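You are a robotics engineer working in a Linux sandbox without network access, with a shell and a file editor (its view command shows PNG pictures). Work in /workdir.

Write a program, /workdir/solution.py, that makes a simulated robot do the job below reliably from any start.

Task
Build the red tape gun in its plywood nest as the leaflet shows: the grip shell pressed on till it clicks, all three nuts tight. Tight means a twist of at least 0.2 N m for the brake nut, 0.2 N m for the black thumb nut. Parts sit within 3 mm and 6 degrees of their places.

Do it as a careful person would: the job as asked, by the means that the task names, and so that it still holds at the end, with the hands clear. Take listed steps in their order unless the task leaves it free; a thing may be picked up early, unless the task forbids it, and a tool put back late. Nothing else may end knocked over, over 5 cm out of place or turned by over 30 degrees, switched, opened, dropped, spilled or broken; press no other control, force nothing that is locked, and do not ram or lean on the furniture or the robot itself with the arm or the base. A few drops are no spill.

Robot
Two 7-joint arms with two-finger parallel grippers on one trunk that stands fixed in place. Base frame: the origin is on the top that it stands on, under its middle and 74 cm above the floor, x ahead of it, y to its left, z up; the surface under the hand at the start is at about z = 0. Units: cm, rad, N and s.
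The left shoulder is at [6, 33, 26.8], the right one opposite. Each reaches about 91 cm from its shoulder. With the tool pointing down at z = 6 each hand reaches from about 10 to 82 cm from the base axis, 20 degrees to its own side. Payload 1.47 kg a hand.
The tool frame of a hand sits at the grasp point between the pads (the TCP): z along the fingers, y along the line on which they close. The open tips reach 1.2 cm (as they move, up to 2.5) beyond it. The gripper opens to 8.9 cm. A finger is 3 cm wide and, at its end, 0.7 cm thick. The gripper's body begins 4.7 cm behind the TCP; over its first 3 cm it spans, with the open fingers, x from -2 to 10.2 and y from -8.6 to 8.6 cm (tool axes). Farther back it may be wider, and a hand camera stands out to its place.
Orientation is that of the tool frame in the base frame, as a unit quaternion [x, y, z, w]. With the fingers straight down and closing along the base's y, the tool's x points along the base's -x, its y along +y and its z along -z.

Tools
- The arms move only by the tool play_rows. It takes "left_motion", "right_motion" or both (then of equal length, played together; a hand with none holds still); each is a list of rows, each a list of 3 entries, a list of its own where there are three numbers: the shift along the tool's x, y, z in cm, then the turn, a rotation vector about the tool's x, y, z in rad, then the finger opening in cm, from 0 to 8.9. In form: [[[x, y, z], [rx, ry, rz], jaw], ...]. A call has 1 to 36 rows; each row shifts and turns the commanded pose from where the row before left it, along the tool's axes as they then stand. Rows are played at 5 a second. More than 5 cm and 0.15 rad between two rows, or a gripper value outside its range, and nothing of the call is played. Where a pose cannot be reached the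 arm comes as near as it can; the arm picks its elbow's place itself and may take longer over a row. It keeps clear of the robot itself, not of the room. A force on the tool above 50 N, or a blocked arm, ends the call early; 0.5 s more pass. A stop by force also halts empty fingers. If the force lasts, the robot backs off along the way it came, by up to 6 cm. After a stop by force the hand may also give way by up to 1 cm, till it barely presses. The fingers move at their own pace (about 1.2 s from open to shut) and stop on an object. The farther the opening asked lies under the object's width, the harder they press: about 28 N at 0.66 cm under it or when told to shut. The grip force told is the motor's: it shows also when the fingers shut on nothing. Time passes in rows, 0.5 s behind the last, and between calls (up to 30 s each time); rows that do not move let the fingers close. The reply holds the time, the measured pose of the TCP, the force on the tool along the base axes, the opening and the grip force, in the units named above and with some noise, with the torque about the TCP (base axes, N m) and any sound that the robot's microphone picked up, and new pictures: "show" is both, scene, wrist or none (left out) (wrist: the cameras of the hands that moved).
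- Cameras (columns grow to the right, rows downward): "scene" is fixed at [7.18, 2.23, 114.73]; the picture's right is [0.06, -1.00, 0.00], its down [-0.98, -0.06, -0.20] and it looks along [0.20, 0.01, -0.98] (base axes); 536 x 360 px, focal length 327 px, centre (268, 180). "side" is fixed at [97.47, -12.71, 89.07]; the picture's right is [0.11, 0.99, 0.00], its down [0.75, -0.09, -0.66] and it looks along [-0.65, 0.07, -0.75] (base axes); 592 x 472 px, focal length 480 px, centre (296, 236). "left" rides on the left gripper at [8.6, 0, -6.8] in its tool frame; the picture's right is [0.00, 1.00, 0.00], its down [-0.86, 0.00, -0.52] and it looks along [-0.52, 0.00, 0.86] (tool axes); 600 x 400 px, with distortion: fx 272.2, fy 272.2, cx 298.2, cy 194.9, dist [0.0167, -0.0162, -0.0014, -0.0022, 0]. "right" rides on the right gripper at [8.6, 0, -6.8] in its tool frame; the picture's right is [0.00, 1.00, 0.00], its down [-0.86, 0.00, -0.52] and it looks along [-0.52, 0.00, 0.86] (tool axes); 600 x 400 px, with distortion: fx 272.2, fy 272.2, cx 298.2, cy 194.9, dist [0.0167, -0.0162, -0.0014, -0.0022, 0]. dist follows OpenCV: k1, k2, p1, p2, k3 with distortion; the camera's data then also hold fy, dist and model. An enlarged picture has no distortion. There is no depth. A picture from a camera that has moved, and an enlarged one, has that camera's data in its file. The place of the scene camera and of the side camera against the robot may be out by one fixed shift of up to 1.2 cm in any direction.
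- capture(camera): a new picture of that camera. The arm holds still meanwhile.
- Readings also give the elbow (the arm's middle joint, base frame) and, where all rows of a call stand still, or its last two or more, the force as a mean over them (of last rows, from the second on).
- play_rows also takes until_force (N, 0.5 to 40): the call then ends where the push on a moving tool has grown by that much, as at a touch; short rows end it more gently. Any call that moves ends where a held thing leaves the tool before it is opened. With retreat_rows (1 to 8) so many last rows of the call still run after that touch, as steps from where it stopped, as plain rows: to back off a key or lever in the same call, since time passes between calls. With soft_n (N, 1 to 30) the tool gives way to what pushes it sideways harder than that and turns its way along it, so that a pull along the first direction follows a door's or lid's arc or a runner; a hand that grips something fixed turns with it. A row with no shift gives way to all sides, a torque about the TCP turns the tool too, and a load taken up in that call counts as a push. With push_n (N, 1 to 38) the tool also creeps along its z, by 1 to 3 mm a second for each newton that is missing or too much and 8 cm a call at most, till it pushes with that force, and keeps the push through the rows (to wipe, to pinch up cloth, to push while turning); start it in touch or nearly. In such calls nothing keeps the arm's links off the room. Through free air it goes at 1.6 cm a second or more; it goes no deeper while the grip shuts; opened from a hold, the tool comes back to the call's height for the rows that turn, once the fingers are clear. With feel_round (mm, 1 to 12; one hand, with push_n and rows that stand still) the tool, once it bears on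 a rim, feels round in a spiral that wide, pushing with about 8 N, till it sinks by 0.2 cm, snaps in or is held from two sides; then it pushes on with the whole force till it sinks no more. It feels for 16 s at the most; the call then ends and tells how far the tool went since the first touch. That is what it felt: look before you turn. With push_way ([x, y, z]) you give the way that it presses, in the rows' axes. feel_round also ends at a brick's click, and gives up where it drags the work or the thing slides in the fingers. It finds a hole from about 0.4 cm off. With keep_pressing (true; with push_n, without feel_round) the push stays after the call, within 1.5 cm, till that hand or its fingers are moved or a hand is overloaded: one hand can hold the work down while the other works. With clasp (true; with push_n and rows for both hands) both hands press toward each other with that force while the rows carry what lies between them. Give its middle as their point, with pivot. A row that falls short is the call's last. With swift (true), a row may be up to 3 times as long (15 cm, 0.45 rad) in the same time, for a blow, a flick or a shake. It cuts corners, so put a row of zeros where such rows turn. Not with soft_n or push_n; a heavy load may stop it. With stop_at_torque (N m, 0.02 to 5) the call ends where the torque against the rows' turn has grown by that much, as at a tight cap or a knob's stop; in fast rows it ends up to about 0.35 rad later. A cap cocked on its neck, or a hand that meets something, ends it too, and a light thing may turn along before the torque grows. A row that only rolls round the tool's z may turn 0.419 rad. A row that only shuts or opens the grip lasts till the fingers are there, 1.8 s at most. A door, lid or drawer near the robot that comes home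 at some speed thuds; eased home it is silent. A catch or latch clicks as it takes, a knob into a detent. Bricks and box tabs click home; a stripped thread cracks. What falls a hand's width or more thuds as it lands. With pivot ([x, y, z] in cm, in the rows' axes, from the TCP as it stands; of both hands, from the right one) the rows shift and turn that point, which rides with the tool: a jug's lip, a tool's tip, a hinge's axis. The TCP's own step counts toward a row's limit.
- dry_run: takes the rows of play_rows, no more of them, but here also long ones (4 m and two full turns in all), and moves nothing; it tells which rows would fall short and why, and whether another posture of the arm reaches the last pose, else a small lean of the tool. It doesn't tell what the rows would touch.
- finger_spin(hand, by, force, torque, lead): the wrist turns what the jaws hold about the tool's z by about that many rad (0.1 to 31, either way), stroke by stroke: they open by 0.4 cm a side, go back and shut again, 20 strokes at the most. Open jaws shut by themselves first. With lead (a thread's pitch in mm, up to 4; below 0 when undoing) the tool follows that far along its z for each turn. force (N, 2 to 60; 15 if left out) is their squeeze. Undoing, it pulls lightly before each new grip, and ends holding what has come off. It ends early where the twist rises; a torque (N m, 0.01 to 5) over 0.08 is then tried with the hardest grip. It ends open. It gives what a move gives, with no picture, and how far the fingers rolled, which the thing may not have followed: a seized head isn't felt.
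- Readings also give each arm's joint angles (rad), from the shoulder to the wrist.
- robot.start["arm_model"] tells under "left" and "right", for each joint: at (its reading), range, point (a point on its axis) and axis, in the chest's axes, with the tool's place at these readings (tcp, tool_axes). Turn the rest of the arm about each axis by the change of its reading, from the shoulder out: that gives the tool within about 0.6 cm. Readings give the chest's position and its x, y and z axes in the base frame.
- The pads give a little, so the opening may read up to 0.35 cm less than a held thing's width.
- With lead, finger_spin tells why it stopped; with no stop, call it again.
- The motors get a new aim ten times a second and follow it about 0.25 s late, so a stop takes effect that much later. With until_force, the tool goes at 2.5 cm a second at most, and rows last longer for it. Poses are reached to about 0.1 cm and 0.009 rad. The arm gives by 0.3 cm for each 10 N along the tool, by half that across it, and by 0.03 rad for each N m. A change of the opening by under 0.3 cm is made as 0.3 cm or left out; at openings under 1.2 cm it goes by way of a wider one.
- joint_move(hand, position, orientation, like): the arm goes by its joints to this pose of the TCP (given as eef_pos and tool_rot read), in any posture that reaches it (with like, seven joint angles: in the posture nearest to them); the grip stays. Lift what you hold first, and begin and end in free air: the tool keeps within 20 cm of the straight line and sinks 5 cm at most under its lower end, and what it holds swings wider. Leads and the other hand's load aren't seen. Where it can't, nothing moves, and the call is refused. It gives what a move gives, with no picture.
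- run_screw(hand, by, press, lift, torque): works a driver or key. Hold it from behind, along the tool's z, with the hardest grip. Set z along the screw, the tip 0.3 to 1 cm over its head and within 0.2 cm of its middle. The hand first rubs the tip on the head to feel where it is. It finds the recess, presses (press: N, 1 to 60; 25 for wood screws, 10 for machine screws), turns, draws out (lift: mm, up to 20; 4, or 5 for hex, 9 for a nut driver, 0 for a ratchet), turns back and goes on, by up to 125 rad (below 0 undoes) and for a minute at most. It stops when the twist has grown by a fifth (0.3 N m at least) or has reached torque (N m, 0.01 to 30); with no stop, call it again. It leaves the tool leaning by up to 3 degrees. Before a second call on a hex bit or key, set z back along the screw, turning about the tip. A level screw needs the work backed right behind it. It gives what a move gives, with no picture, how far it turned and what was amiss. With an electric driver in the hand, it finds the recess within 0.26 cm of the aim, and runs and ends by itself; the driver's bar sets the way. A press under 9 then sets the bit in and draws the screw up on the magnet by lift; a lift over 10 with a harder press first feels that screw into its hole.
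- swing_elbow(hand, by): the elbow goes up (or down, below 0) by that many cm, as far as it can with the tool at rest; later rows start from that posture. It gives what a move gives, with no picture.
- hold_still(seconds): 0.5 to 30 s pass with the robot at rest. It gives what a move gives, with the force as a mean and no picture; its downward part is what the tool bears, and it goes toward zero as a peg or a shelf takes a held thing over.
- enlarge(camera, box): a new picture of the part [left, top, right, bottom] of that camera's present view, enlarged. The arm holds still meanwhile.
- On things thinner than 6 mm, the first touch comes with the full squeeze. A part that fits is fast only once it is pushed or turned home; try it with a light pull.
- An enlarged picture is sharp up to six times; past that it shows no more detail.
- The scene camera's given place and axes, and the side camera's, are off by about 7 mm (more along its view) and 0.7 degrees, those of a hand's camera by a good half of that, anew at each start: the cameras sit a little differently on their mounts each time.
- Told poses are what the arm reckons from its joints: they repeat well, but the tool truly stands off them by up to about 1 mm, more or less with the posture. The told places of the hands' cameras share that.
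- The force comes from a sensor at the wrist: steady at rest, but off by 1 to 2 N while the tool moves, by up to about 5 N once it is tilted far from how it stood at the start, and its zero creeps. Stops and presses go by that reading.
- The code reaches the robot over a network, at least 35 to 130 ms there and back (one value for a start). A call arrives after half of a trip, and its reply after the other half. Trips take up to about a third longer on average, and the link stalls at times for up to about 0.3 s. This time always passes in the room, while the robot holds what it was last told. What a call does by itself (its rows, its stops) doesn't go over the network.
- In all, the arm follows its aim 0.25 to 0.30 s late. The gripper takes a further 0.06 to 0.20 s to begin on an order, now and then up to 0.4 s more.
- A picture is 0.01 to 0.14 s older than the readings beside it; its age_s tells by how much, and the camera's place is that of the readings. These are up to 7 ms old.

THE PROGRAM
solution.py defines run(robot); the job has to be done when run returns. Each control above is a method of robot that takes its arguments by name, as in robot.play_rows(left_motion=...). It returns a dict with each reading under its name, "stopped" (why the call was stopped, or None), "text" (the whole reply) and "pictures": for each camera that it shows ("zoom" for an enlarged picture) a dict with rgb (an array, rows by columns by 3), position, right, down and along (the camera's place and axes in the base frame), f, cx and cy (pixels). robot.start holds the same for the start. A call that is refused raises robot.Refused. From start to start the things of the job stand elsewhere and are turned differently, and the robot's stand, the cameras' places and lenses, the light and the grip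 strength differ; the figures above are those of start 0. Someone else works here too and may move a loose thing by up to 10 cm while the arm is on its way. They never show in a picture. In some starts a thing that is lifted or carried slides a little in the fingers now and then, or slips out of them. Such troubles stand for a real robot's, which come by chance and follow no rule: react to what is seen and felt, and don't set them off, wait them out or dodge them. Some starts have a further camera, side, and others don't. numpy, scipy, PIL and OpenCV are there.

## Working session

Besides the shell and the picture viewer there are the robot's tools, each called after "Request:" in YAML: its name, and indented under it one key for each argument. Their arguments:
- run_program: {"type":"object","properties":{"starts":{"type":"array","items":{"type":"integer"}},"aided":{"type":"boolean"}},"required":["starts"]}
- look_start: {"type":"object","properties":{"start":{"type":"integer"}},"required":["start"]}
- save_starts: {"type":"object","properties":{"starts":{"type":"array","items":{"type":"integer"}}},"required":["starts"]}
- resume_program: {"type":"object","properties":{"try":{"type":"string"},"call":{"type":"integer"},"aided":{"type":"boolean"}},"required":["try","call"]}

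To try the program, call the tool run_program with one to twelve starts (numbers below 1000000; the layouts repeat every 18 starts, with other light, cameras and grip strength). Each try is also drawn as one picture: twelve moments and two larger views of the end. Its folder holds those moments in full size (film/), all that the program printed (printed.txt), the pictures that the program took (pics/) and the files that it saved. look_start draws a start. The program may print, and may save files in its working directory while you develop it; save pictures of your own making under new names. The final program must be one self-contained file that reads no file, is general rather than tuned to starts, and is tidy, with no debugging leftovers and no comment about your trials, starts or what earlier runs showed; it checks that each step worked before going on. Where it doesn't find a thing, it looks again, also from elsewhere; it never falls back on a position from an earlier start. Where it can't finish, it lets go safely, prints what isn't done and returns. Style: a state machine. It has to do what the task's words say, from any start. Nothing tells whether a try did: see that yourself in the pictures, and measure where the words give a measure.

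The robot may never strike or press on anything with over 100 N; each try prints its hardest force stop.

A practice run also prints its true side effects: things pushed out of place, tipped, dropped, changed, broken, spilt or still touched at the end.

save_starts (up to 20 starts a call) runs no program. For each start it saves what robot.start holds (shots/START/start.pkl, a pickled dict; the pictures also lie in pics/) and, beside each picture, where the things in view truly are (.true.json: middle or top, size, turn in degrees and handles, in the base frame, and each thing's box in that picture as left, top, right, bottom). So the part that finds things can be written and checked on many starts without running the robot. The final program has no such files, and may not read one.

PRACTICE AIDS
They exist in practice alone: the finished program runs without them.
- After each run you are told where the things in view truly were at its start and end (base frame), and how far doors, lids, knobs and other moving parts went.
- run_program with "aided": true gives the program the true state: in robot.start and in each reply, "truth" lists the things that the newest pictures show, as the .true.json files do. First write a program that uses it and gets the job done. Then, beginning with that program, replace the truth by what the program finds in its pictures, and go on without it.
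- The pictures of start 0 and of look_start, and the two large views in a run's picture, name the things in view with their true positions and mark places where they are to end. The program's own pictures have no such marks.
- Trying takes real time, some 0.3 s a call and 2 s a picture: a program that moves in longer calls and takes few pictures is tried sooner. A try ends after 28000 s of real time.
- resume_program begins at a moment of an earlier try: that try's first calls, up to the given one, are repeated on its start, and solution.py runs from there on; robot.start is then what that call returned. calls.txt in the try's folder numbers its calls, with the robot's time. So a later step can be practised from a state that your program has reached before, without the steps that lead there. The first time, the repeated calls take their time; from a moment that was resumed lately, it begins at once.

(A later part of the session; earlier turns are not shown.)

```bash
cd /workdir; cat dev/src/40_arm.py dev/src/50_bench.py
```

```text
# ---------------------------------------------------------------- the arms

OPEN = 8.9
CAMERA_MOUNT = shift(8.66, 0.0, -6.77) @ turn(y=-0.5436) @ turn(z=math.pi / 2)
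ROWS_PER_CALL = 36
WIND_OFFSET = 0.25
SHOULDER_HEIGHT, UPPER_ARM, FOREARM, WRIST_OFFSET, WRIST_SPAN = 26.8, 29.8, 35.1, 7.6, 24.5
FOREARM_CRANK, LEAST_BEND = 0.22, 0.25


class Trouble(Exception):
    """Something did not go as planned; the text says what."""


def fingertip(opening):
    """How far the tips reach beyond the TCP."""
    return float(np.interp(opening, (0.0, 2.6, 3.6, 5.0, 7.0, OPEN), (2.5, 2.52, 2.46, 2.31, 1.89, 1.23)))


@functools.lru_cache(maxsize=None)
def gripper(opening, with_camera=True):
    """The gripper at this opening, in the tool's axes."""
    tip, half, shape = fingertip(opening), opening / 2, Shape()
    finger = ((1.5, 0.0, 0.7, 4.0, 0.0), (0.9, 0.7, 1.25, 4.0, 0.85), (1.5, 0.1, 1.5, 5.2, 3.8),
              (1.1, 0.5, 4.15, 10.0, 5.2))
    for side, (wide, inner, outer, back, front) in itertools.product((-1, 1), finger):
        outline = rectangle(-wide, wide, *sorted((side * (half + inner), side * (half + outer))))
        shape.block(outline, tip - back, tip - front)
    shape.block(rectangle(-2.4, 2.4, -5.0, 5.0), -8.0, -4.4)
    if with_camera:
        shape.block(rectangle(2.0, 11.5, -2.3, 2.3), -12.0, -5.6).block(rectangle(-5.6, 4.0, -5.0, 5.0), -17.0, -7.8)
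    return Kind("gripper", shape)


def pointing_down(position, toward):
    """The tool pose with the fingers straight down and the camera on the side of the heading toward."""
    return shift(*position) @ turn(z=toward) @ turn(x=math.pi)


def backed_off(tool, by):
    """The tool's pose drawn up as steeply as the pads can slide off what lies between them."""
    return shift(*(by * unit(UP - tool[2, 1] * tool[:3, 1]))) @ tool


class Arm:
    """One arm with its gripper and its camera."""

    def __init__(self, robot, hand):
        self.robot, self.hand = robot, hand
        self.side = 1 if hand == "left" else -1
        self.shoulder = np.array([6.0, 33.0 * self.side])
        self.lens = robot.start["pictures"][hand]
        self.mount = CAMERA_MOUNT
        self.calibrated = False
        self.jaw = OPEN
        self.load, self.hold = None, None
        self.heard, self.ways_back = "", []
        self.read(robot.start)

    def read(self, reply):
        rotation = Rotation.from_quat(reply[f"{self.hand}_tool_rot"]).as_matrix()
        self.tool = self.aim = pose(rotation, reply[f"{self.hand}_eef_pos"])
        self.heard += str(reply.get("heard", ""))
        self.width = reply[f"{self.hand}_gripper_width"]
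        self.force = np.array(reply[f"{self.hand}_force"])
        *_, roll, bend, self.wrist_joint = reply[f"{self.hand}_joint angles"]
        self.is_flipped = abs(roll) > math.pi / 2 and bend < 0.0
        self.wind_offset = WIND_OFFSET + math.pi * self.is_flipped
        self.elbow_height = reply[f"{self.hand}_elbow"][2]
        if self.load:
            self.load.where = self.tool @ self.hold
        return reply

    def polar(self, tool):
        """A pose as radius and bearing from the shoulder, height, and the angle of the last joint."""
        x, y = tool[:2, 3] - self.shoulder
        bearing = math.atan2(y, x)
        wind = wrap(self.side * (heading(tool) - bearing) + self.wind_offset)
        return np.array([math.hypot(x, y), bearing, tool[2, 3], wind])

    def discomfort(self, tool):
        """How far a pose has the wrist from where it suits the arm: 0 there, and 1 at about the limit of its reach."""
        wrist = place(tool, (0.0, 0.0, -WRIST_SPAN))
        span = np.linalg.norm(wrist - (*self.shoulder, SHOULDER_HEIGHT))
        from_other = np.linalg.norm(wrist[:2] - self.shoulder * [1, -1])
        return max(0.0, (25.0 - span) / 5.0, (span - 64.0) / 7.0, (22.0 - from_other) / 3.5)

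    def bend(self, tool):
        """About the angle of the sixth joint: where that goes through zero, the wrist may flip over."""
        wrist = place(tool, (0.0, 0.0, -WRIST_SPAN)) - (*self.shoulder, SHOULDER_HEIGHT)
        slope = math.atan2(tool[2, 2], tool[:2, 2] @ unit(wrist[:2]))
        out, up = np.linalg.norm(wrist[:2]) + WRIST_OFFSET * math.sin(slope), wrist[2] - WRIST_OFFSET * math.cos(slope)
        span = max(FOREARM - UPPER_ARM, math.hypot(out, up))
        cosine = (FOREARM ** 2 + span ** 2 - UPPER_ARM ** 2) / (2 * FOREARM * span)
        return math.atan2(up, out) - math.acos(min(1.0, cosine)) - FOREARM_CRANK - slope

    def eased(self, tool):
        """The pose with only as much of its tilt as leaves the wrist bent."""
        tools = [blend(tool, pointing_down(tool[:3, 3], heading(tool)), share) for share in np.linspace(0, 1, 6)]
        return next((tool for tool in tools if self.bend(tool) > LEAST_BEND), tools[-1])

    def arc(self, target, height, inside=None):
        """Waypoints up to height, round the shoulder (by way of the radius inside) and down to target."""
        start, end = self.polar(self.tool), self.polar(target)
        start[3] = self.wrist_joint + wrap(start[3] - self.wrist_joint)
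        start[2], end[2] = max(start[2], height), max(end[2], height)
        tilts = [turn(z=-heading(tool)) @ pose(tool[:3, :3]) for tool in (self.tool, target)]
        count = math.ceil(max(1.0, abs(end[1] - start[1]) / 0.3, abs(end[3] - start[3]) / 0.8, 5 * bool(inside)))
        waypoints = []
        for share in np.linspace(0, 1, count + 1):
            radius, bearing, z, wind = start + share * (end - start)
            if inside and 0 < share < 1:
                radius = inside
            position = self.shoulder + radius * np.array([math.cos(bearing), math.sin(bearing)])
            yaw = bearing + self.side * (wind - self.wind_offset)
            waypoints.append(shift(*position, z) @ turn(z=yaw) @ blend(*tilts, share))
        return [waypoints[0], *map(self.eased, waypoints), waypoints[-1], target]

    def rows(self, poses):
        return [[place(inverse(a), b[:3, 3]).tolist(), rotation_between(a, b).tolist(), self.jaw]
                for a, b in zip([self.aim] + poses, poses)]

    def reaches(self, waypoints):
        """Whether a dry run, in rows as fine as one call takes, gets through the waypoints."""
        paths = (in_steps([self.aim] + waypoints, 4.5 * scale, 0.14 * scale) for scale in (1.0, 1.5, 2.2, 3.3, 5.0))
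        poses = next((path for path in paths if len(path) <= ROWS_PER_CALL), waypoints)
        try:
            reply = self.robot.dry_run(**{f"{self.hand}_motion": self.rows(poses)})
        except self.robot.Refused:
            return False
        return not any("fall short" in key for key in reply)

    def play(self, poses, **options):
        """One row to each pose; gives why the call ended early, if it did.

        Rows are relative to the arm's aim, which is not told. It is kept here, and drawn toward the measured
        pose while nothing pushes the hand off it.
        """
        rows = {f"{self.hand}_motion": self.rows(poses)}
        reply = self.read(self.robot.play_rows(**rows, show="none", **options))
        stopped = reply["stopped"] or next((f"{key}: {reply[key]}" for key in reply if "out of reach" in key), None)
        if not stopped and np.linalg.norm(self.force) > 3.0:
            self.aim = poses[-1]
        elif not stopped and distance(self.tool, poses[-1]) < 0.2:
            self.aim = blend(poses[-1], self.tool, 0.3)
        return stopped

    def follow(self, waypoints, step=4.0, **options):
        """Move through the waypoints by at most step a row; gives why the move ended early, if it did."""
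        poses = in_steps([self.aim] + waypoints, step, 0.14)
        poses += poses[-1:]
        for first in range(0, len(poses), ROWS_PER_CALL):
            stopped = self.play(poses[first:first + ROWS_PER_CALL], **options)
            if stopped:
                return stopped
        return None

    def move(self, waypoints, step=4.0):
        """Follow waypoints on which nothing is expected to be in the way."""
        stopped = self.follow(waypoints, step)
        if stopped:
            raise Trouble(f"the {self.hand} arm was stopped on its way: {stopped}")

    def feel_for_hole(self, width):
        """Press the held part down lightly and feel round, width (mm) wide, till it sinks."""
        self.play([self.aim] * 2, push_n=5.0, feel_round=width, push_way=(-self.tool[2, :3]).tolist())
        self.aim = self.tool

    def draw(self, move):
        """Make a move on the level while the tips press down lightly."""
        self.follow([move @ self.tool], step=0.4, push_n=4.0, until_force=15.0)
        self.aim = self.tool

    def raised(self, height):
        """The tool's pose drawn up; with a load straight up, which does not pull on a pin."""
        return shift(z=height) @ self.tool if self.load else backed_off(self.tool, height)

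    def rise(self, height):
        self.move([self.raised(height)], step=1.5)

    def raise_elbow(self):
        if self.elbow_height < 54.0:
            self.read(self.robot.swing_elbow(hand=self.hand, by=56.0 - self.elbow_height))

    def unflip(self, tool):
        """Go to a pose in free air by the joints, which sets the wrist right."""
        _, bearing, _, _ = self.polar(tool)
        like = [-self.side * bearing, -0.15, 0.0, 1.8, 0.0, 1.5, wrap(self.side * (heading(tool) - bearing))]
        orientation = Rotation.from_matrix(tool[:3, :3]).as_quat().tolist()
        self.read(self.robot.joint_move(hand=self.hand, position=tool[:3, 3].tolist(), orientation=orientation,
                                        like=like))

    def set_jaw(self, opening):
        self.jaw = float(np.clip(opening, 0.0, OPEN))
        self.play([self.aim] * 2)

    def picture(self, points):
        """An enlarged picture that takes in the points."""
        local = place(inverse(self.tool @ self.mount), points)
        pixels = [self.lens["cx"], self.lens["cy"]] + self.lens["f"] * local[:, :2] / np.maximum(local[:, 2:], 1.0)
        size = np.array(self.lens["rgb"].shape[1::-1], float)
        low, high = np.clip(pixels.min(0), 0, size), np.clip(pixels.max(0), 0, size)
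        half = size / 2 * np.clip(((high - low) / size).max(), 1 / 6, 0.999)
        middle = np.clip((low + high) / 2, half, size - half)
        box = np.r_[middle - half, middle + half]
        return self.robot.enlarge(camera=self.hand, box=box.tolist())["pictures"]["zoom"]


# ---------------------------------------------------------------- the bench: known things, and moves among them

CRUISE_HEIGHT, HIGH_HEIGHT, CARRY_CLEARANCE = 18.0, 36.0, SPINDLE_TOP + 1.5
FOREARM_RADIUS, FOOT_RADIUS = 5.5, 6.4
RESTS = ((44.0, 1.2, HIGH_HEIGHT), (44.0, 0.9, HIGH_HEIGHT), (36.0, 0.6, HIGH_HEIGHT), (46.0, 1.2, 22.0))


def robot_stand():
    """The camera pole and the feet of the arms."""
    pole = Kind("pole", Shape(1.0).block(ring((0, 0), 5.3), 0.0, 6.0).block(ring((0, 0), 2.3, 8), 6.0, 60.0))
    foot = Kind("arm foot", Shape(1.0).block(ring((0, 0), FOOT_RADIUS), 0.0, 30.0))
    return [Thing(pole, pose()), Thing(foot, shift(6.0, 33.0)), Thing(foot, shift(6.0, -33.0))]


class Bench:
    def __init__(self, robot):
        self.robot, self.arms = robot, [Arm(robot, hand) for hand in ("left", "right")]
        self.stand = robot_stand()
        self.things, self.zones = list(self.stand), []
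        self.working = None

    @property
    def obstacles(self):
        return self.things + self.zones

    @contextlib.contextmanager
    def without(self, thing):
        """Leave a thing out of account for a while."""
        self.things.remove(thing)
        try:
            yield
        finally:
            self.things.append(thing)

    def clearance(self, mover, skip=()):
        """No more than the least gap between a thing and the others."""
        least, back = math.inf, inverse(mover.where)
        for thing in self.obstacles:
            apart = np.linalg.norm(thing.centre - mover.centre) - thing.kind.radius - mover.kind.radius
            if thing not in skip and apart < 2.0:
                relative, own, other = back @ thing.where, mover.kind.shape, thing.kind.shape
                least = min(least, own.gap(place(relative, other.skin)).min(),
                            other.gap(place(inverse(relative), own.corners)).min())
        return least

    def room(self, arm, tool, opening, skip=()):
        """The least gap between the things and the hand or the forearm, with the tool at this pose."""
        inward = unit(np.r_[arm.shoulder - tool[:2, 3], 0.0])
        wrist = place(tool, (0.0, 0.0, -WRIST_SPAN))
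        joints = np.array([place(tool, (0.0, 0.0, -19.0))] + [wrist + span * inward for span in (0, 7, 14)])
        forearm = min((thing.kind.shape.gap(place(inverse(thing.where), joints)).min()
                       for thing in self.obstacles if thing not in self.stand), default=math.inf)
        hand = Thing(gripper(round(opening, 1)), tool)
        return min(forearm - FOREARM_RADIUS, hand.corners[:, 2].min(), self.clearance(hand, (arm.load, *skip)))

    def is_free(self, arm, waypoints):
        for tool in in_steps(waypoints, 3.0, 0.3):
            if self.room(arm, tool, arm.jaw) < 1.0:
                return False
            if arm.load and self.clearance(Thing(arm.load.kind, tool @ arm.hold), (arm.load,)) < 0.8:
                return False
        return True

    def route(self, arm, target, then=()):
        """Waypoints to target that keep clear of everything and from where the poses then are in reach."""
        ways = [(CRUISE_HEIGHT, None), (CRUISE_HEIGHT, 30.0), (CRUISE_HEIGHT, 42.0), (HIGH_HEIGHT, None)]
        if arm.load:
            ways.insert(0, (CARRY_CLEARANCE + arm.tool[2, 3] - arm.load.corners[:, 2].min(), None))
        for height, inside in ways:
            waypoints = arm.arc(target, height, inside)
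            if self.is_free(arm, waypoints[:-1]) and arm.reaches(waypoints + list(then)):
                return waypoints
        return None

    def travel(self, arm, target, then=()):
        """Go to target if there is a way, and from there to the poses then."""
        self.call_on(arm)
        if arm.is_flipped and not arm.load:
            with contextlib.suppress(Trouble, self.robot.Refused):
                self.park(arm)
        waypoints = self.route(arm, target, then)
        if waypoints is None:
            return False
        arm.ways_back = [*arm.ways_back[-3:], waypoints[-2::-1]]
        stopped = arm.follow(waypoints, step=3.0 if arm.load else 4.5)
        if stopped and "out of reach" not in stopped:
            raise Trouble(f"the {arm.hand} arm was stopped on its way: {stopped}")
        if stopped:
            self.step_out(arm)
        return not stopped

    def park(self, arm):
        """Take an arm high up and out to its own side, if need be by first going back the way it came."""
        for radius, bearing, height in RESTS:
            bearing *= arm.side
            position = arm.shoulder + radius * np.array([math.cos(bearing), math.sin(bearing)])
            rest = pointing_down((*position, height), bearing - 1.6 * arm.side)
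            waypoints = self.route(arm, rest)
            if waypoints and not arm.follow(waypoints, step=4.5):
                arm.ways_back = []
                if arm.is_flipped:
                    arm.unflip(shift(z=HIGH_HEIGHT - height) @ rest)
                return arm.raise_elbow()
        if not arm.ways_back:
            raise Trouble(f"the {arm.hand} arm found no way to its rest")
        arm.follow([shift(z=max(0.0, CRUISE_HEIGHT - tool[2, 3])) @ tool for tool in arm.ways_back.pop()])
        return self.park(arm)

    def step_out(self, arm):
        """Take a hand that is close to one of the shoulders away from it, at its present height."""
        for foot in self.stand[1:]:
            away = (arm.tool[:3, 3] - foot.centre) * [1, 1, 0]
            tool = shift(*(6.0 * unit(away))) @ arm.tool
            if np.linalg.norm(away) < 23.0 and self.is_free(arm, [arm.tool, tool]):
                arm.follow([tool], step=1.5)

    def call_on(self, arm):
        """Make room for an arm to work."""
        if self.working is not arm:
            self.park(next(other for other in self.arms if other is not arm))
            self.working = arm

    def by_nearness(self, *points):
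        """The arms, the one first that has the points in easier reach."""
        def effort(arm):
            radii = [np.linalg.norm(point[:2] - arm.shoulder) for point in points]
            return max(max(radius - 45.0, 2 * (30.0 - radius)) for radius in radii) - 6.0 * (arm is self.working)
        return sorted(self.arms, key=effort)

    def view(self, arm, points):
        """A view of the points from where the arm is."""
        hand = Thing(gripper(round(arm.width, 1), with_camera=False), arm.tool)
        return View(arm.picture(points), arm.tool @ arm.mount, hand, self.things)

    def look(self, arm, points, height, toward, best_slant=0.38):
        """A view of the points from about the heading toward, with the TCP height above them, or None."""
        middle, options = points.mean(0), []
        marks = np.vstack([points, middle]) + 2.5 * UP
        others = [thing for thing in self.things if thing.kind.radius > 12.0 and thing.kind is not FRAME]
        for slant, aside in itertools.product((0.38, 0.52, 0.66), np.arange(-6, 6) * FULL_TURN / 12):
            way = np.array([math.cos(toward + aside), math.sin(toward + aside), 0.0])
            offset = (height - arm.mount[2, 3]) * math.tan(slant) - arm.mount[0, 3]
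            tool = pointing_down(middle + height * UP + offset * way, toward + aside)
            radius, bearing, _, wind = arm.polar(tool)
            hidden = 1.0 - in_sight(marks, place(tool, arm.mount[:3, 3]), others).mean()
            is_crowded = np.linalg.norm(tool[:2, 3] - arm.shoulder * [1, -1]) < 20.0
            if 14.0 < radius < 76.0 and abs(bearing) < 2.1 and abs(wind) < 2.9 and not is_crowded:
                stretch = max(0.0, 24.0 - radius, radius - 66.0) / 5
                options.append((abs(aside) + 3 * abs(slant - best_slant) + 3 * hidden + stretch, tool))
        options = (tool for _, tool in sorted(options, key=lambda option: option[0])
                   if self.room(arm, tool, arm.jaw) > 1.5)
        for tool in itertools.islice(options, 5):
            if self.travel(arm, tool):
                return self.view(arm, points)
        return None

    def look_with_either(self, points, height, toward, best_slant=0.38):
        for arm in self.by_nearness(points.mean(0)):
            view = self.look(arm, points, height, toward, best_slant)
            if view:
                return [view]
        return []

    def free_spots(self, arms, area, radius, near):
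        """Spots on the table: first those with ample room for this radius, the handiest for all these arms first."""
        xs, ys = (np.arange(low, high, 3.0) for low, high in zip(*area))
        spots = np.array([(x, y, 0.5) for x in xs for y in ys])
        gaps = np.min([thing.kind.shape.gap(place(inverse(thing.where), spots)) for thing in self.obstacles], axis=0)
        costs = np.max([np.abs(np.linalg.norm(spots[:, :2] - arm.shoulder, axis=1) - 42.0) for arm in arms], axis=0)
        costs += 0.3 * np.linalg.norm(spots - near, axis=1) - 2.0 * np.minimum(gaps, radius + 7.0)
        costs += 8.0 * np.maximum(0.0, radius + 2.0 - gaps)
        return [spots[index] * [1, 1, 0] for index in np.argsort(costs) if gaps[index] > 3.0]
```

```bash
cd /workdir; cat dev/src/55_grasp.py dev/src/60_finder.py
```

```text
# ---------------------------------------------------------------- where the hand takes a part, and where it lets go

SLOPES = ((0.0,), (0.3, -0.3), (0.45, -0.45), (0.8, -0.8), (0.6, -0.6), (1.0, -1.0))
STEEPEST = 1.02
RELEASE_PLAY = 0.7
THIN_MARGIN = -0.1
MOST_DROP, MOST_DROP_ON_TABLE = 2.4, 0.5
TIPS_AT = 1.3
LEDGES = {BOARD: (BOARD_OUTLINE, BOARD_TOP), NEST: (NEST_OUTLINE, NEST_TOP)}
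STANDS, RIGHTS_ITSELF, LIES_ON_SIDE, LIES_ANYHOW = range(4)
HAND_ATTITUDES = np.array([(turn(x=roll) @ turn(y=pitch) @ UPSIDE_DOWN)[:3, :3] for roll in np.linspace(-0.8, 0.8, 17)
                           for pitch in np.linspace(-1.01, 1.01, 35)])


@dataclass
class Pick:
    """A grip, tilted about the pads' line and set aside along their width; hold is the part's pose in the tool."""
    grip: Grip
    tilt: float
    aside: float
    tool: np.ndarray
    hold: np.ndarray

    @property
    def opening(self):
        return min(OPEN, self.grip.width + self.grip.play)

    @property
    def is_firm(self):
        return self.overlap > min(1.0, 0.6 * np.ptp(self.grip.bearing))

    @property
    def overlap(self):
        """How long a stretch of the part both pads bear on; a staggered grip twists it off their rims."""
        line = np.outer(np.arange(*self.grip.bearing, 0.02), UP)
        points = place(self.hold @ self.grip.axes, [line + (side * self.grip.stagger, 0, 0) for side in (-0.5, 0.5)])
        behind_tips = fingertip(self.grip.width) - points[..., 2]
        from_rim = np.min([1.5 - np.abs(points[..., 0]), behind_tips, 3.7 - behind_tips], axis=0)
        return 0.02 * (from_rim > 0.1 + 0.4 * abs(self.grip.stagger)).sum(1).min()


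@dataclass
class Landing:
    """A part's pose at rest, and how far above it the fingers have to let go."""
    where: np.ndarray
    drop: float


def grasp_of(grip, tilt=0.0, aside=0.0):
    """The tool's pose in the part's axes."""
    return grip.axes @ turn(y=tilt) @ shift(aside, 0.0, grip.depth - fingertip(grip.width))


def is_likely_in_reach(arm, tool):
    """Whether the arm can be expected to take a pose; it keeps off its feet as if the fingers were wide open."""
    if math.pi - lean(tool) > STEEPEST or abs(arm.polar(tool)[3]) > 2.85 or arm.discomfort(tool) > 1.0:
        return False
    hand = place(tool, gripper(OPEN).shape.skin)[:, :2]
    return all(np.linalg.norm(hand - arm.shoulder * [1, side], axis=1).min() > FOOT_RADIUS + 0.3 for side in (1, -1))


def least_lift(bench, arm, tool, opening, margin, most, skip=()):
    """How far the hand has to stay above this pose to keep the margin there and on its way up, or None."""
    lift = 0.0
    while lift <= most:
        short = margin - bench.room(arm, backed_off(tool, lift), opening, skip)
        if short <= 0.0:
            above = (bench.room(arm, backed_off(tool, lift + rise), opening, skip) for rise in (1.0, 2.5, 5.0, 9.0))
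            return lift if all(room >= margin for room in above) else None
        lift += max(0.04, short)
    return None


def strain(bench, arm, tool, opening, skip=()):
    """What speaks against a pose of the hand: a wound-up or straight wrist, a hard reach, and things close by."""
    tight = 0.6 - min(0.6, bench.room(arm, backed_off(tool, 0.6), opening, skip))
    wrist = 0.15 * arm.polar(tool)[3] ** 2 + 4.0 * max(0.0, LEAST_BEND - arm.bend(tool))
    return wrist + 3.5 * arm.discomfort(tool) + 6.0 * tight


def plan_pick(bench, arm, part, where, grip, tilt, aside, caution=1.0):
    """The pick of a part at where that is as deep as the things round it allow; None if that is too shallow.

    A part that is thin or lies on its side needs the tips right down on what it lies on.
    """
    tool = where @ grasp_of(grip, tilt, aside)
    pick = Pick(grip, tilt, aside, tool, inverse(tool) @ where)
    if not is_likely_in_reach(arm, backed_off(tool, 1.0)):
        return None
    margin = THIN_MARGIN if np.ptp(grip.bearing) < THIN else 0.12 * caution
    most = part.corners[:, 2].max() - Thing(gripper(round(grip.width, 1)), tool).corners[:, 2].min()
    for opening, skip in ((pick.opening, ()), (grip.width, (part,))):
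        lift = least_lift(bench, arm, pick.tool, opening, margin, most, skip)
        if lift is None:
            return None
        pick.tool, most = backed_off(pick.tool, lift), most - lift
    pick.hold = inverse(pick.tool) @ where
    if margin > 0.0 and abs(where[2, 2]) < 0.5 and pick.overlap < 1.2:
        pick.tool = backed_off(pick.tool, -min(margin + 0.04, distance(pick.tool, tool)))
        pick.hold = inverse(pick.tool) @ where
    return pick if pick.overlap >= caution * min(0.5, 0.5 * np.ptp(grip.bearing)) else None


def picks(bench, arm, part, slopes):
    """The ways in which the arm might take a part with the fingers at one of these slopes, the best first."""
    kind, options = part.kind, []
    poses = [part.where]
    if not kind.period and 0.05 < lean(part.where) < 3.0:
        poses = [part.where @ turn(z=math.atan2(part.where[2, 1], part.where[2, 0]))]
    if kind.two_way:
        poses.append(kind.turned_over(poses[0]))
        poses = [where for where in poses if lean(where) < 2.2]
    for where, grip in itertools.product(poses, kind.grips):
        ups = (where @ grip.axes)[2, :3]
        if abs(ups[1]) > 0.55 or ups[2] > grip.most_upward:
            continue
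        for slope, share in itertools.product(slopes, (0.0, 0.5, -0.5, 1.0, -1.0) if grip.slack else (0.0,)):
            pick = plan_pick(bench, arm, part, where, grip, math.atan2(-ups[0], -ups[2]) + slope, share * grip.slack)
            if pick:
                cost = strain(bench, arm, pick.tool, pick.opening, (part,)) + 0.3 * grip.width + 3 * abs(ups[1])
                cost += 2.0 * abs(grip.stagger)
                cost += 1.5 * abs(pick.aside) + 0.3 * np.linalg.norm((grip.axes[:3, 3] - kind.middle)[:2])
                options.append((cost - 2.0 * min(1.5, pick.overlap), pick))
    return [pick for _, pick in sorted(options, key=lambda option: option[0])]


def landings(bench, arm, part, grip, hold, rests, most_drop):
    """The rests in which the arm might leave a part that it holds in this way, the best first."""
    opening, options = min(OPEN, grip.width + RELEASE_PLAY), []
    for where in rests:
        tool = where @ inverse(hold)
        if is_likely_in_reach(arm, tool):
            drop = least_lift(bench, arm, tool, opening, 0.17, most_drop, (part,))
            if drop is not None:
                cost = drop + strain(bench, arm, backed_off(tool, drop), opening, (part,))
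                options.append((cost, Landing(where, drop)))
    return [landing for _, landing in sorted(options, key=lambda option: option[0])]


def turned_alike(kind, where):
    """The poses that look like this one."""
    period = kind.period if kind.period > 1.0 else FULL_TURN / 24
    return [where @ turn(z=angle) for angle in np.arange(0.0, FULL_TURN - 0.01, period)]


def table_rest(kind, grip, hold):
    """The best way to leave a part that is held in this way on the table: its grade, and the pose at the origin."""
    attitudes = np.array([np.eye(3), *(HAND_ATTITUDES @ hold[:3, :3])])
    ups = attitudes[:, 2]
    leans = np.arccos(np.clip(ups[:, 2], -1.0, 1.0))
    further = unit(ups * [1, 1, 0]) * np.sin(leans + 0.4)[:, None] + np.outer(np.cos(leans + 0.4), UP)
    heights, further_heights = (((kind.middle - kind.shape.corners) @ way.T).max(0) for way in (ups, further))
    hand = Thing(gripper(round(min(OPEN, grip.width + RELEASE_PLAY), 1)), inverse(hold))
    drops = np.maximum(0.0, 0.2 - heights - ((hand.corners - kind.middle) @ ups.T).min(0))
    is_on_side = np.abs(leans - math.pi / 2) < 0.3
    grades = np.select([leans < 0.01, (leans < 1.25) & (further_heights > heights), is_on_side],
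                       [STANDS, RIGHTS_ITSELF, LIES_ON_SIDE], LIES_ANYHOW)
    is_awkward = (drops > MOST_DROP_ON_TABLE) | (-ups @ hold[2, :3] < math.cos(STEEPEST))
    best = np.argmin(100 * is_awkward + 20 * grades + heights + drops)
    return grades[best], kind.resting(attitudes[best])


def rests_on_edges(rest, ledge):
    """The poses in which a lying blade has only its top end on a board, and the move by which it tips off from there.

    It then leans on the edge with its foot on the table, so that there is room under it for the pads.
    """
    outline, top = LEDGES[ledge.kind]
    level, rests = shift(TIPS_AT) @ turn(z=math.pi - math.atan2(rest[1, 2], rest[0, 2])) @ rest, []
    for a, b in zip(outline, np.roll(outline, -1, 0)):
        edge = ledge.where @ shift(*a, top) @ turn(z=math.atan2(a[0] - b[0], b[1] - a[1]))
        rests += [edge @ shift(y=along) @ level for along in np.arange(4.0, np.linalg.norm(b - a) - 3.9, 2.5)]
    return rests, inverse(level) @ turn(y=math.asin(top / level[0, 3])) @ level


def can_be_stood_up(bench, kind, where):
    """Whether one firm pick would do to get a part from this pose on to its foot."""
    return any(pick.is_firm and arm.bend(pick.tool) > 0.0 and table_rest(kind, pick.grip, pick.hold)[0] == STANDS
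               for slopes in SLOPES[1:4] for arm in bench.arms
               for pick in picks(bench, arm, Thing(kind, where), slopes))


def drags(bench, arm, part):
    """Ways to draw a part into the open with the shut fingers on its top: the tool's first and last pose."""
    top = (*part.centre[:2], part.corners[:, 2].max() + fingertip(0.0))
    tools = [pointing_down(top, toward) for toward in np.arange(12) * FULL_TURN / 12]
    for length, way in itertools.product((3, 6, 9), ring((0, 0), 1.0, 12)):
        moves = [shift(*(along * way)) for along in range(length + 1)]
        passing = [Thing(part.kind, shift(z=0.3) @ move @ part.where) for move in moves[1:]]
        with bench.without(part):
            if min(map(bench.clearance, passing)) < -0.05 or not any(
                    picks(bench, taker, Thing(part.kind, moves[-2] @ part.where), SLOPES[0]) for taker in bench.arms):
                continue
            clear = [tool for tool in tools if all(
                is_likely_in_reach(arm, move @ tool) and bench.room(arm, move @ tool, 0.0) > 0.1 for move in moves)]
            clear.sort(key=lambda tool: strain(bench, arm, tool, 0.0))
        yield from ((tool, moves[-1] @ tool) for tool in clear[:2])


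# ---------------------------------------------------------------- finding things on the bench

IN_POCKET = (0.1, 0.1, 0.02, 0.002, 0.002, 0.008)
BEYOND_DOUBT, SURE, PASSABLE, LIKELY = 0.66, 0.55, 0.4, 0.22
DECKS = {BOARD: BOARD_TOP, NEST: NEST_TOP, PLATE: 0.3}
SEARCH_ORDER = (PLATE, ROLL, HUB, WIPER, PAD, BRAKE_NUT, WASHER, *THUMB_NUTS, SHELL, *SLEEVES, ROLLER, GUIDE, SPRING)
STRAY = 9.0


def patch(centre, half_x, half_y):
    return at_height(rectangle(-half_x, half_x, -half_y, half_y) + centre[:2], 0.0)


def showing(views, point):
    return [view for view in views if view.contains(view.project(point), 10)]


class Finder:
    def __init__(self, bench):
        self.bench = bench
        self.frame = self.nest = self.board = None
        self.loose, self.rounds = [], 0

    @property
    def area(self):
        """Two corners of the part of the table that belongs to this job."""
        middle = self.frame.centre[1]
        return (-6.0, middle - SIDEWAYS), (70.0, middle + SIDEWAYS)

    def add(self, kind, where):
        self.bench.things.append(Thing(kind, where))
        return self.bench.things[-1]

    def find_frame(self, attempt):
        for middle, toward in ((10.0, math.pi), (-25.0, math.pi), (45.0, math.pi), (10.0, 0.0)):
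            views = self.bench.look_with_either(patch(np.array([32.0, middle]), 18.0, 42.0), 42.0,
                                                toward + 0.6 * attempt)
            trials = []
            for seed in seeds_for(FRAME, views, ((0.0, -80.0), (70.0, 80.0)), 5):
                _, where = best_pose(FRAME, shift(-5.5, -1.5), views, seed, 4.0, 0.5)
                trials.append(fit(FRAME, where, views, (1, 1, 0.02, 0.002, 0.002, 0.05), (0.5, 0.3, 0.2, 0.12)))
            where, score = max(trials, key=lambda trial: trial[1], default=(None, 0.0))
            if score > 0.38:
                self.frame, self.nest = self.add(FRAME, where), self.add(NEST, where)
                self.bench.zones.append(Thing(NEXT_BENCH, shift(*self.frame.centre[:2])))
                return
        raise Trouble("the red frame was not found")

    def follow_frame(self, views):
        """Keep up with the frame as it slides in its pocket."""
        last = self.frame.where
        where, score = fit(FRAME, shift(*last[:2, 3]) @ turn(z=heading(last)), views, IN_POCKET, (0.12, 0.07, 0.04))
        if score < 0.14:
            raise Trouble("the frame does not show where it was")
        if score > 0.2:
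            self.frame.where = where

    def calibrate(self, arm, attempt):
        """Learn from the frame how the camera really sits on the hand."""
        stations = ((math.pi, 24.0, 0.38), (math.pi / 2, 26.0, 0.66), (0.0, 17.0, 0.38), (-math.pi / 2, 26.0, 0.66),
                    (math.pi, 13.0, 0.52))
        looks = (self.bench.look(arm, self.frame.corners, height, toward + 0.6 * attempt, slant)
                 for toward, height, slant in stations)
        views = list(filter(None, looks))
        if len(views) < 3:
            raise Trouble(f"the {arm.hand} camera got too few views of the frame")
        mount, where, score = calibrate(views, self.frame.where, arm.mount)
        if score < 0.4:
            raise Trouble(f"the {arm.hand} camera's views of the frame do not agree")
        arm.mount, arm.calibrated = mount, True
        self.frame.where = self.nest.where = shift(*where[:2, 3]) @ turn(z=heading(where))

    def survey(self):
        """Views of the whole area, each spot from two sides; every further round takes other sides."""
        cells = []
        for across, (ahead, toward) in itertools.product((-32.0, 0.0, 32.0), ((8, 0.0), (32, math.pi), (56, math.pi))):
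            centre = np.array([ahead, self.frame.centre[1] + across])
            outward = math.copysign(1.0, across + 1.0)
            second = {8: -outward, 32: 0.0, 56: 2.0 * outward}[ahead]
            arm = self.bench.by_nearness(np.maximum(centre, (20.0, -math.inf)))[0]
            cells += [(arm is not self.bench.working, arm, centre, side + 1.3 * self.rounds)
                      for side in (toward, second)]
        self.rounds += 1
        views = []
        for _, first, centre, toward in sorted(cells, key=lambda cell: cell[0]):
            arms = sorted(self.bench.arms, key=lambda arm: arm is not first)
            tries = (self.bench.look(arm, patch(centre, 13.0, 17.0), 32.0, toward) for arm in arms)
            views += itertools.islice(filter(None, tries), 1)
        return views

    def find_fixtures(self, views):
        """The leaflet and the peg board, which the arms have to keep clear of."""
        trials, rest = [], LEAFLET.resting(ON_SIDE)
        for across in (-12.0, 0.0, 12.0):
            seed = place(self.frame.where, (30.0, 6.8 + across, 0.0))
            yaws = heading(self.frame.where) + np.arange(-0.3, 0.31, 0.04)
            _, where = best_pose(LEAFLET, rest, views, seed, 8.0, 0.7, yaws)
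            trials.append(fit(LEAFLET, where, views, (1, 1, 0.05, 0.01, 0.01, 0.05), (0.8, 0.5, 0.3, 0.2, 0.1)))
        leaflet, leaflet_score = max(trials, key=lambda trial: trial[1])
        if leaflet_score < 0.4:
            raise Trouble("the leaflet was not found")
        leaflet = self.add(LEAFLET, leaflet)
        trials = []
        for seed in seeds_for(BOARD, views, self.area, 4):
            near = [view for view in views if view.contains(view.project(seed), -50)]
            _, where = best_pose(BOARD, BOARD.resting(), near, seed, 5.0, 0.7)
            trials += [fit(BOARD, where @ turn(z=angle), near, STANDING, (0.6, 0.4, 0.2, 0.1, 0.07))
                       for angle in (0.0, math.pi)]
        board, board_score = max(trials, key=lambda trial: trial[1], default=(None, 0.0))
        if board_score < 0.4:
            self.bench.things.remove(leaflet)
            raise Trouble("the peg board was not found")
        self.board = self.add(BOARD, board)

    def floors_at(self, kind, seed):
        """The heights at which a kind can stand near seed: on the table, on something flat or on what it comes on."""
        floors = {0.0, kind.perch}
        for thing in self.bench.things:
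            top = thing.where[2, 3] + DECKS.get(thing.kind, math.inf)
            if top < SPINDLE_TOP and thing.kind.shape.gap(place(inverse(thing.where), [seed + top * UP]))[0] < 2.0:
                floors.add(round(top, 1))
        return sorted(floors)

    def is_possible(self, kind, where):
        """Whether a thing could rest so: in the area, not sunk into anything, and not up in the air."""
        thing, (low, high) = Thing(kind, where), self.area
        points = place(where, kind.shape.inside)
        gaps = [other.kind.shape.gap(place(inverse(other.where), points)) for other in self.bench.things]
        is_sunk = np.mean(np.min([*gaps, points[:, 2]], axis=0) < -0.15) > 0.15
        is_borne = min(thing.corners[:, 2].min(), self.bench.clearance(thing)) < 0.7
        is_near = np.all((thing.centre[:2] > np.add(low, (0, -STRAY))) & (thing.centre[:2] < np.add(high, STRAY)))
        return is_near and not is_sunk and (is_borne or abs(where[2, 3] - kind.perch) < 0.2)

    def plausible(self, kind, fits, views):
        """Those of the fits that could be right, the best first; one view alone counts for less."""
        return [(score * (1.0 if len(views) > 1 else 0.75), where) for score, where in best_first(fits)
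                if score > 0.0 and self.is_possible(kind, where)
                and (kind.colour.is_faint and score > BEYOND_DOUBT or has_its_colour(kind, where, views))]

    def standing(self, kind, views, seed):
        near = showing(views, seed + UP)
        fits = upright_fits(kind, near, seed, self.floors_at(kind, seed), 1.0 + 0.6 * kind.radius)
        return self.plausible(kind, fits, near)

    def tumbled(self, kind, views, centre, reach):
        near = showing(views, centre)
        return self.plausible(kind, tumbled_fits(kind, near, centre, reach), near)

    def confirm(self, kind, middle):
        """The score and the pose of a thing near middle, after a close look from several sides."""
        points, views = middle + np.vstack([np.eye(3), -np.eye(3)]) * (kind.radius + 1.5), []
        for toward in (math.pi, 1.0, -1.0):
            views += self.bench.look_with_either(points, 15.0, toward, 0.52)
        return self.identify(kind, middle, views)

    def identify(self, kind, middle, views):
        """The best fit of a kind in any attitude; an upright one is preferred if it is nearly as good."""
        trials = self.standing(kind, views, middle * [1, 1, 0])
        for score, where in self.tumbled(kind, views, middle, [1.0 + 0.5 * kind.radius] * 3):
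            trials.append((0.92 * score, shift(z=max(0.0, -Thing(kind, where).corners[:, 2].min())) @ where))
        return max(trials, key=lambda trial: trial[0], default=(0.0, None))

    def candidates(self, kind, views, area, is_disturbed):
        """Scores and poses of what might be a thing of the kind: upright, then anyhow, then anything that shows."""
        pedestals = itertools.product((-8.3, 8.3), (-5.9, 5.9)) if kind in (PAD, WASHER) else ()
        seeds, trials = seeds_for(kind, views, area, 10), []
        for spot in [place(self.board.where, (x, y, 0.0)) for x, y in pedestals] + seeds:
            trials += self.standing(kind, views, spot)[:1]
            if trials and trials[-1][0] > SURE:
                yield trials.pop()
        half = 1.5 + 0.7 * kind.radius
        boxes = [(seed + 2.2 * UP, (half, half, 2.0)) for seed in seeds[:8 if is_disturbed else 4]]
        if is_disturbed:
            boxes[2:2] = [(place(self.frame.where, (x, y, z)), (4.5, 4.5, 2.0))
                          for x, y, z in itertools.product((1.0, 9.5), (-3.0, 5.5), (3.2, 7.2))]
        for centre, reach in boxes:
            trials += self.tumbled(kind, views, centre, reach)[:1]
            if trials and trials[-1][0] > SURE:
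                yield trials.pop()
        yield from (trial for trial in best_first(trials)[:5] if trial[0] > LIKELY)
        yield from ((0.0, shift(*seed) @ kind.resting()) for seed in seeds[:2])

    def search(self, kind, views, area, is_disturbed=False):
        """The pose of one more part of a kind, or None; what is doubtful or has been disturbed gets a close look."""
        checked, best = [], (max(PASSABLE, 0.78 * kind.clarity), None)
        for score, where in self.candidates(kind, views, area, is_disturbed):
            middle = place(where, kind.middle)
            if score > SURE and lean(where) < 0.05 and not is_disturbed:
                return where
            while all(np.linalg.norm(middle - other) > 1.5 for other in checked):
                checked.append(middle)
                score, where = self.confirm(kind, middle)
                if score > min(SURE, 1.2 * kind.clarity):
                    return where
                if score > best[0]:
                    best, middle = (score, where), place(where, kind.middle)
        return best[1]

    def missing(self):
        """The kinds of the parts that have not been found yet."""
        known = [thing.kind for thing in self.bench.things]
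        return [kind for kind in SEARCH_ORDER if kind not in known]

    def add_part(self, kind, where):
        self.loose.append(self.add(kind, where))
        if kind is PLATE and where[2, 3] > 0.5:
            self.add(PLATE_REST, shift(z=-PLATE.perch) @ where)
        return self.loose[-1]

    def take_stock(self):
        """Survey the area for the fixtures and for all parts that are still missing."""
        views = self.survey()
        if not self.board:
            self.find_fixtures(views)
        for kind in self.missing():
            where = self.search(kind, views, self.area)
            if where is not None:
                self.add_part(kind, where)

    def find_again(self, part):
        """Find a part that is not where it was: round about there, or else anywhere; false if it does not show."""
        with self.bench.without(part):
            views = []
            for toward in (math.pi, 1.0, -1.0):
                views += self.bench.look_with_either(patch(part.centre, 14.0, 14.0), 26.0, toward)
            where = self.search(part.kind, views, (part.centre[:2] - 15.0, part.centre[:2] + 15.0), True)
            if where is None:
                where = self.search(part.kind, self.survey(), self.area, True)
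        if where is not None:
            part.where = where
        return where is not None
```

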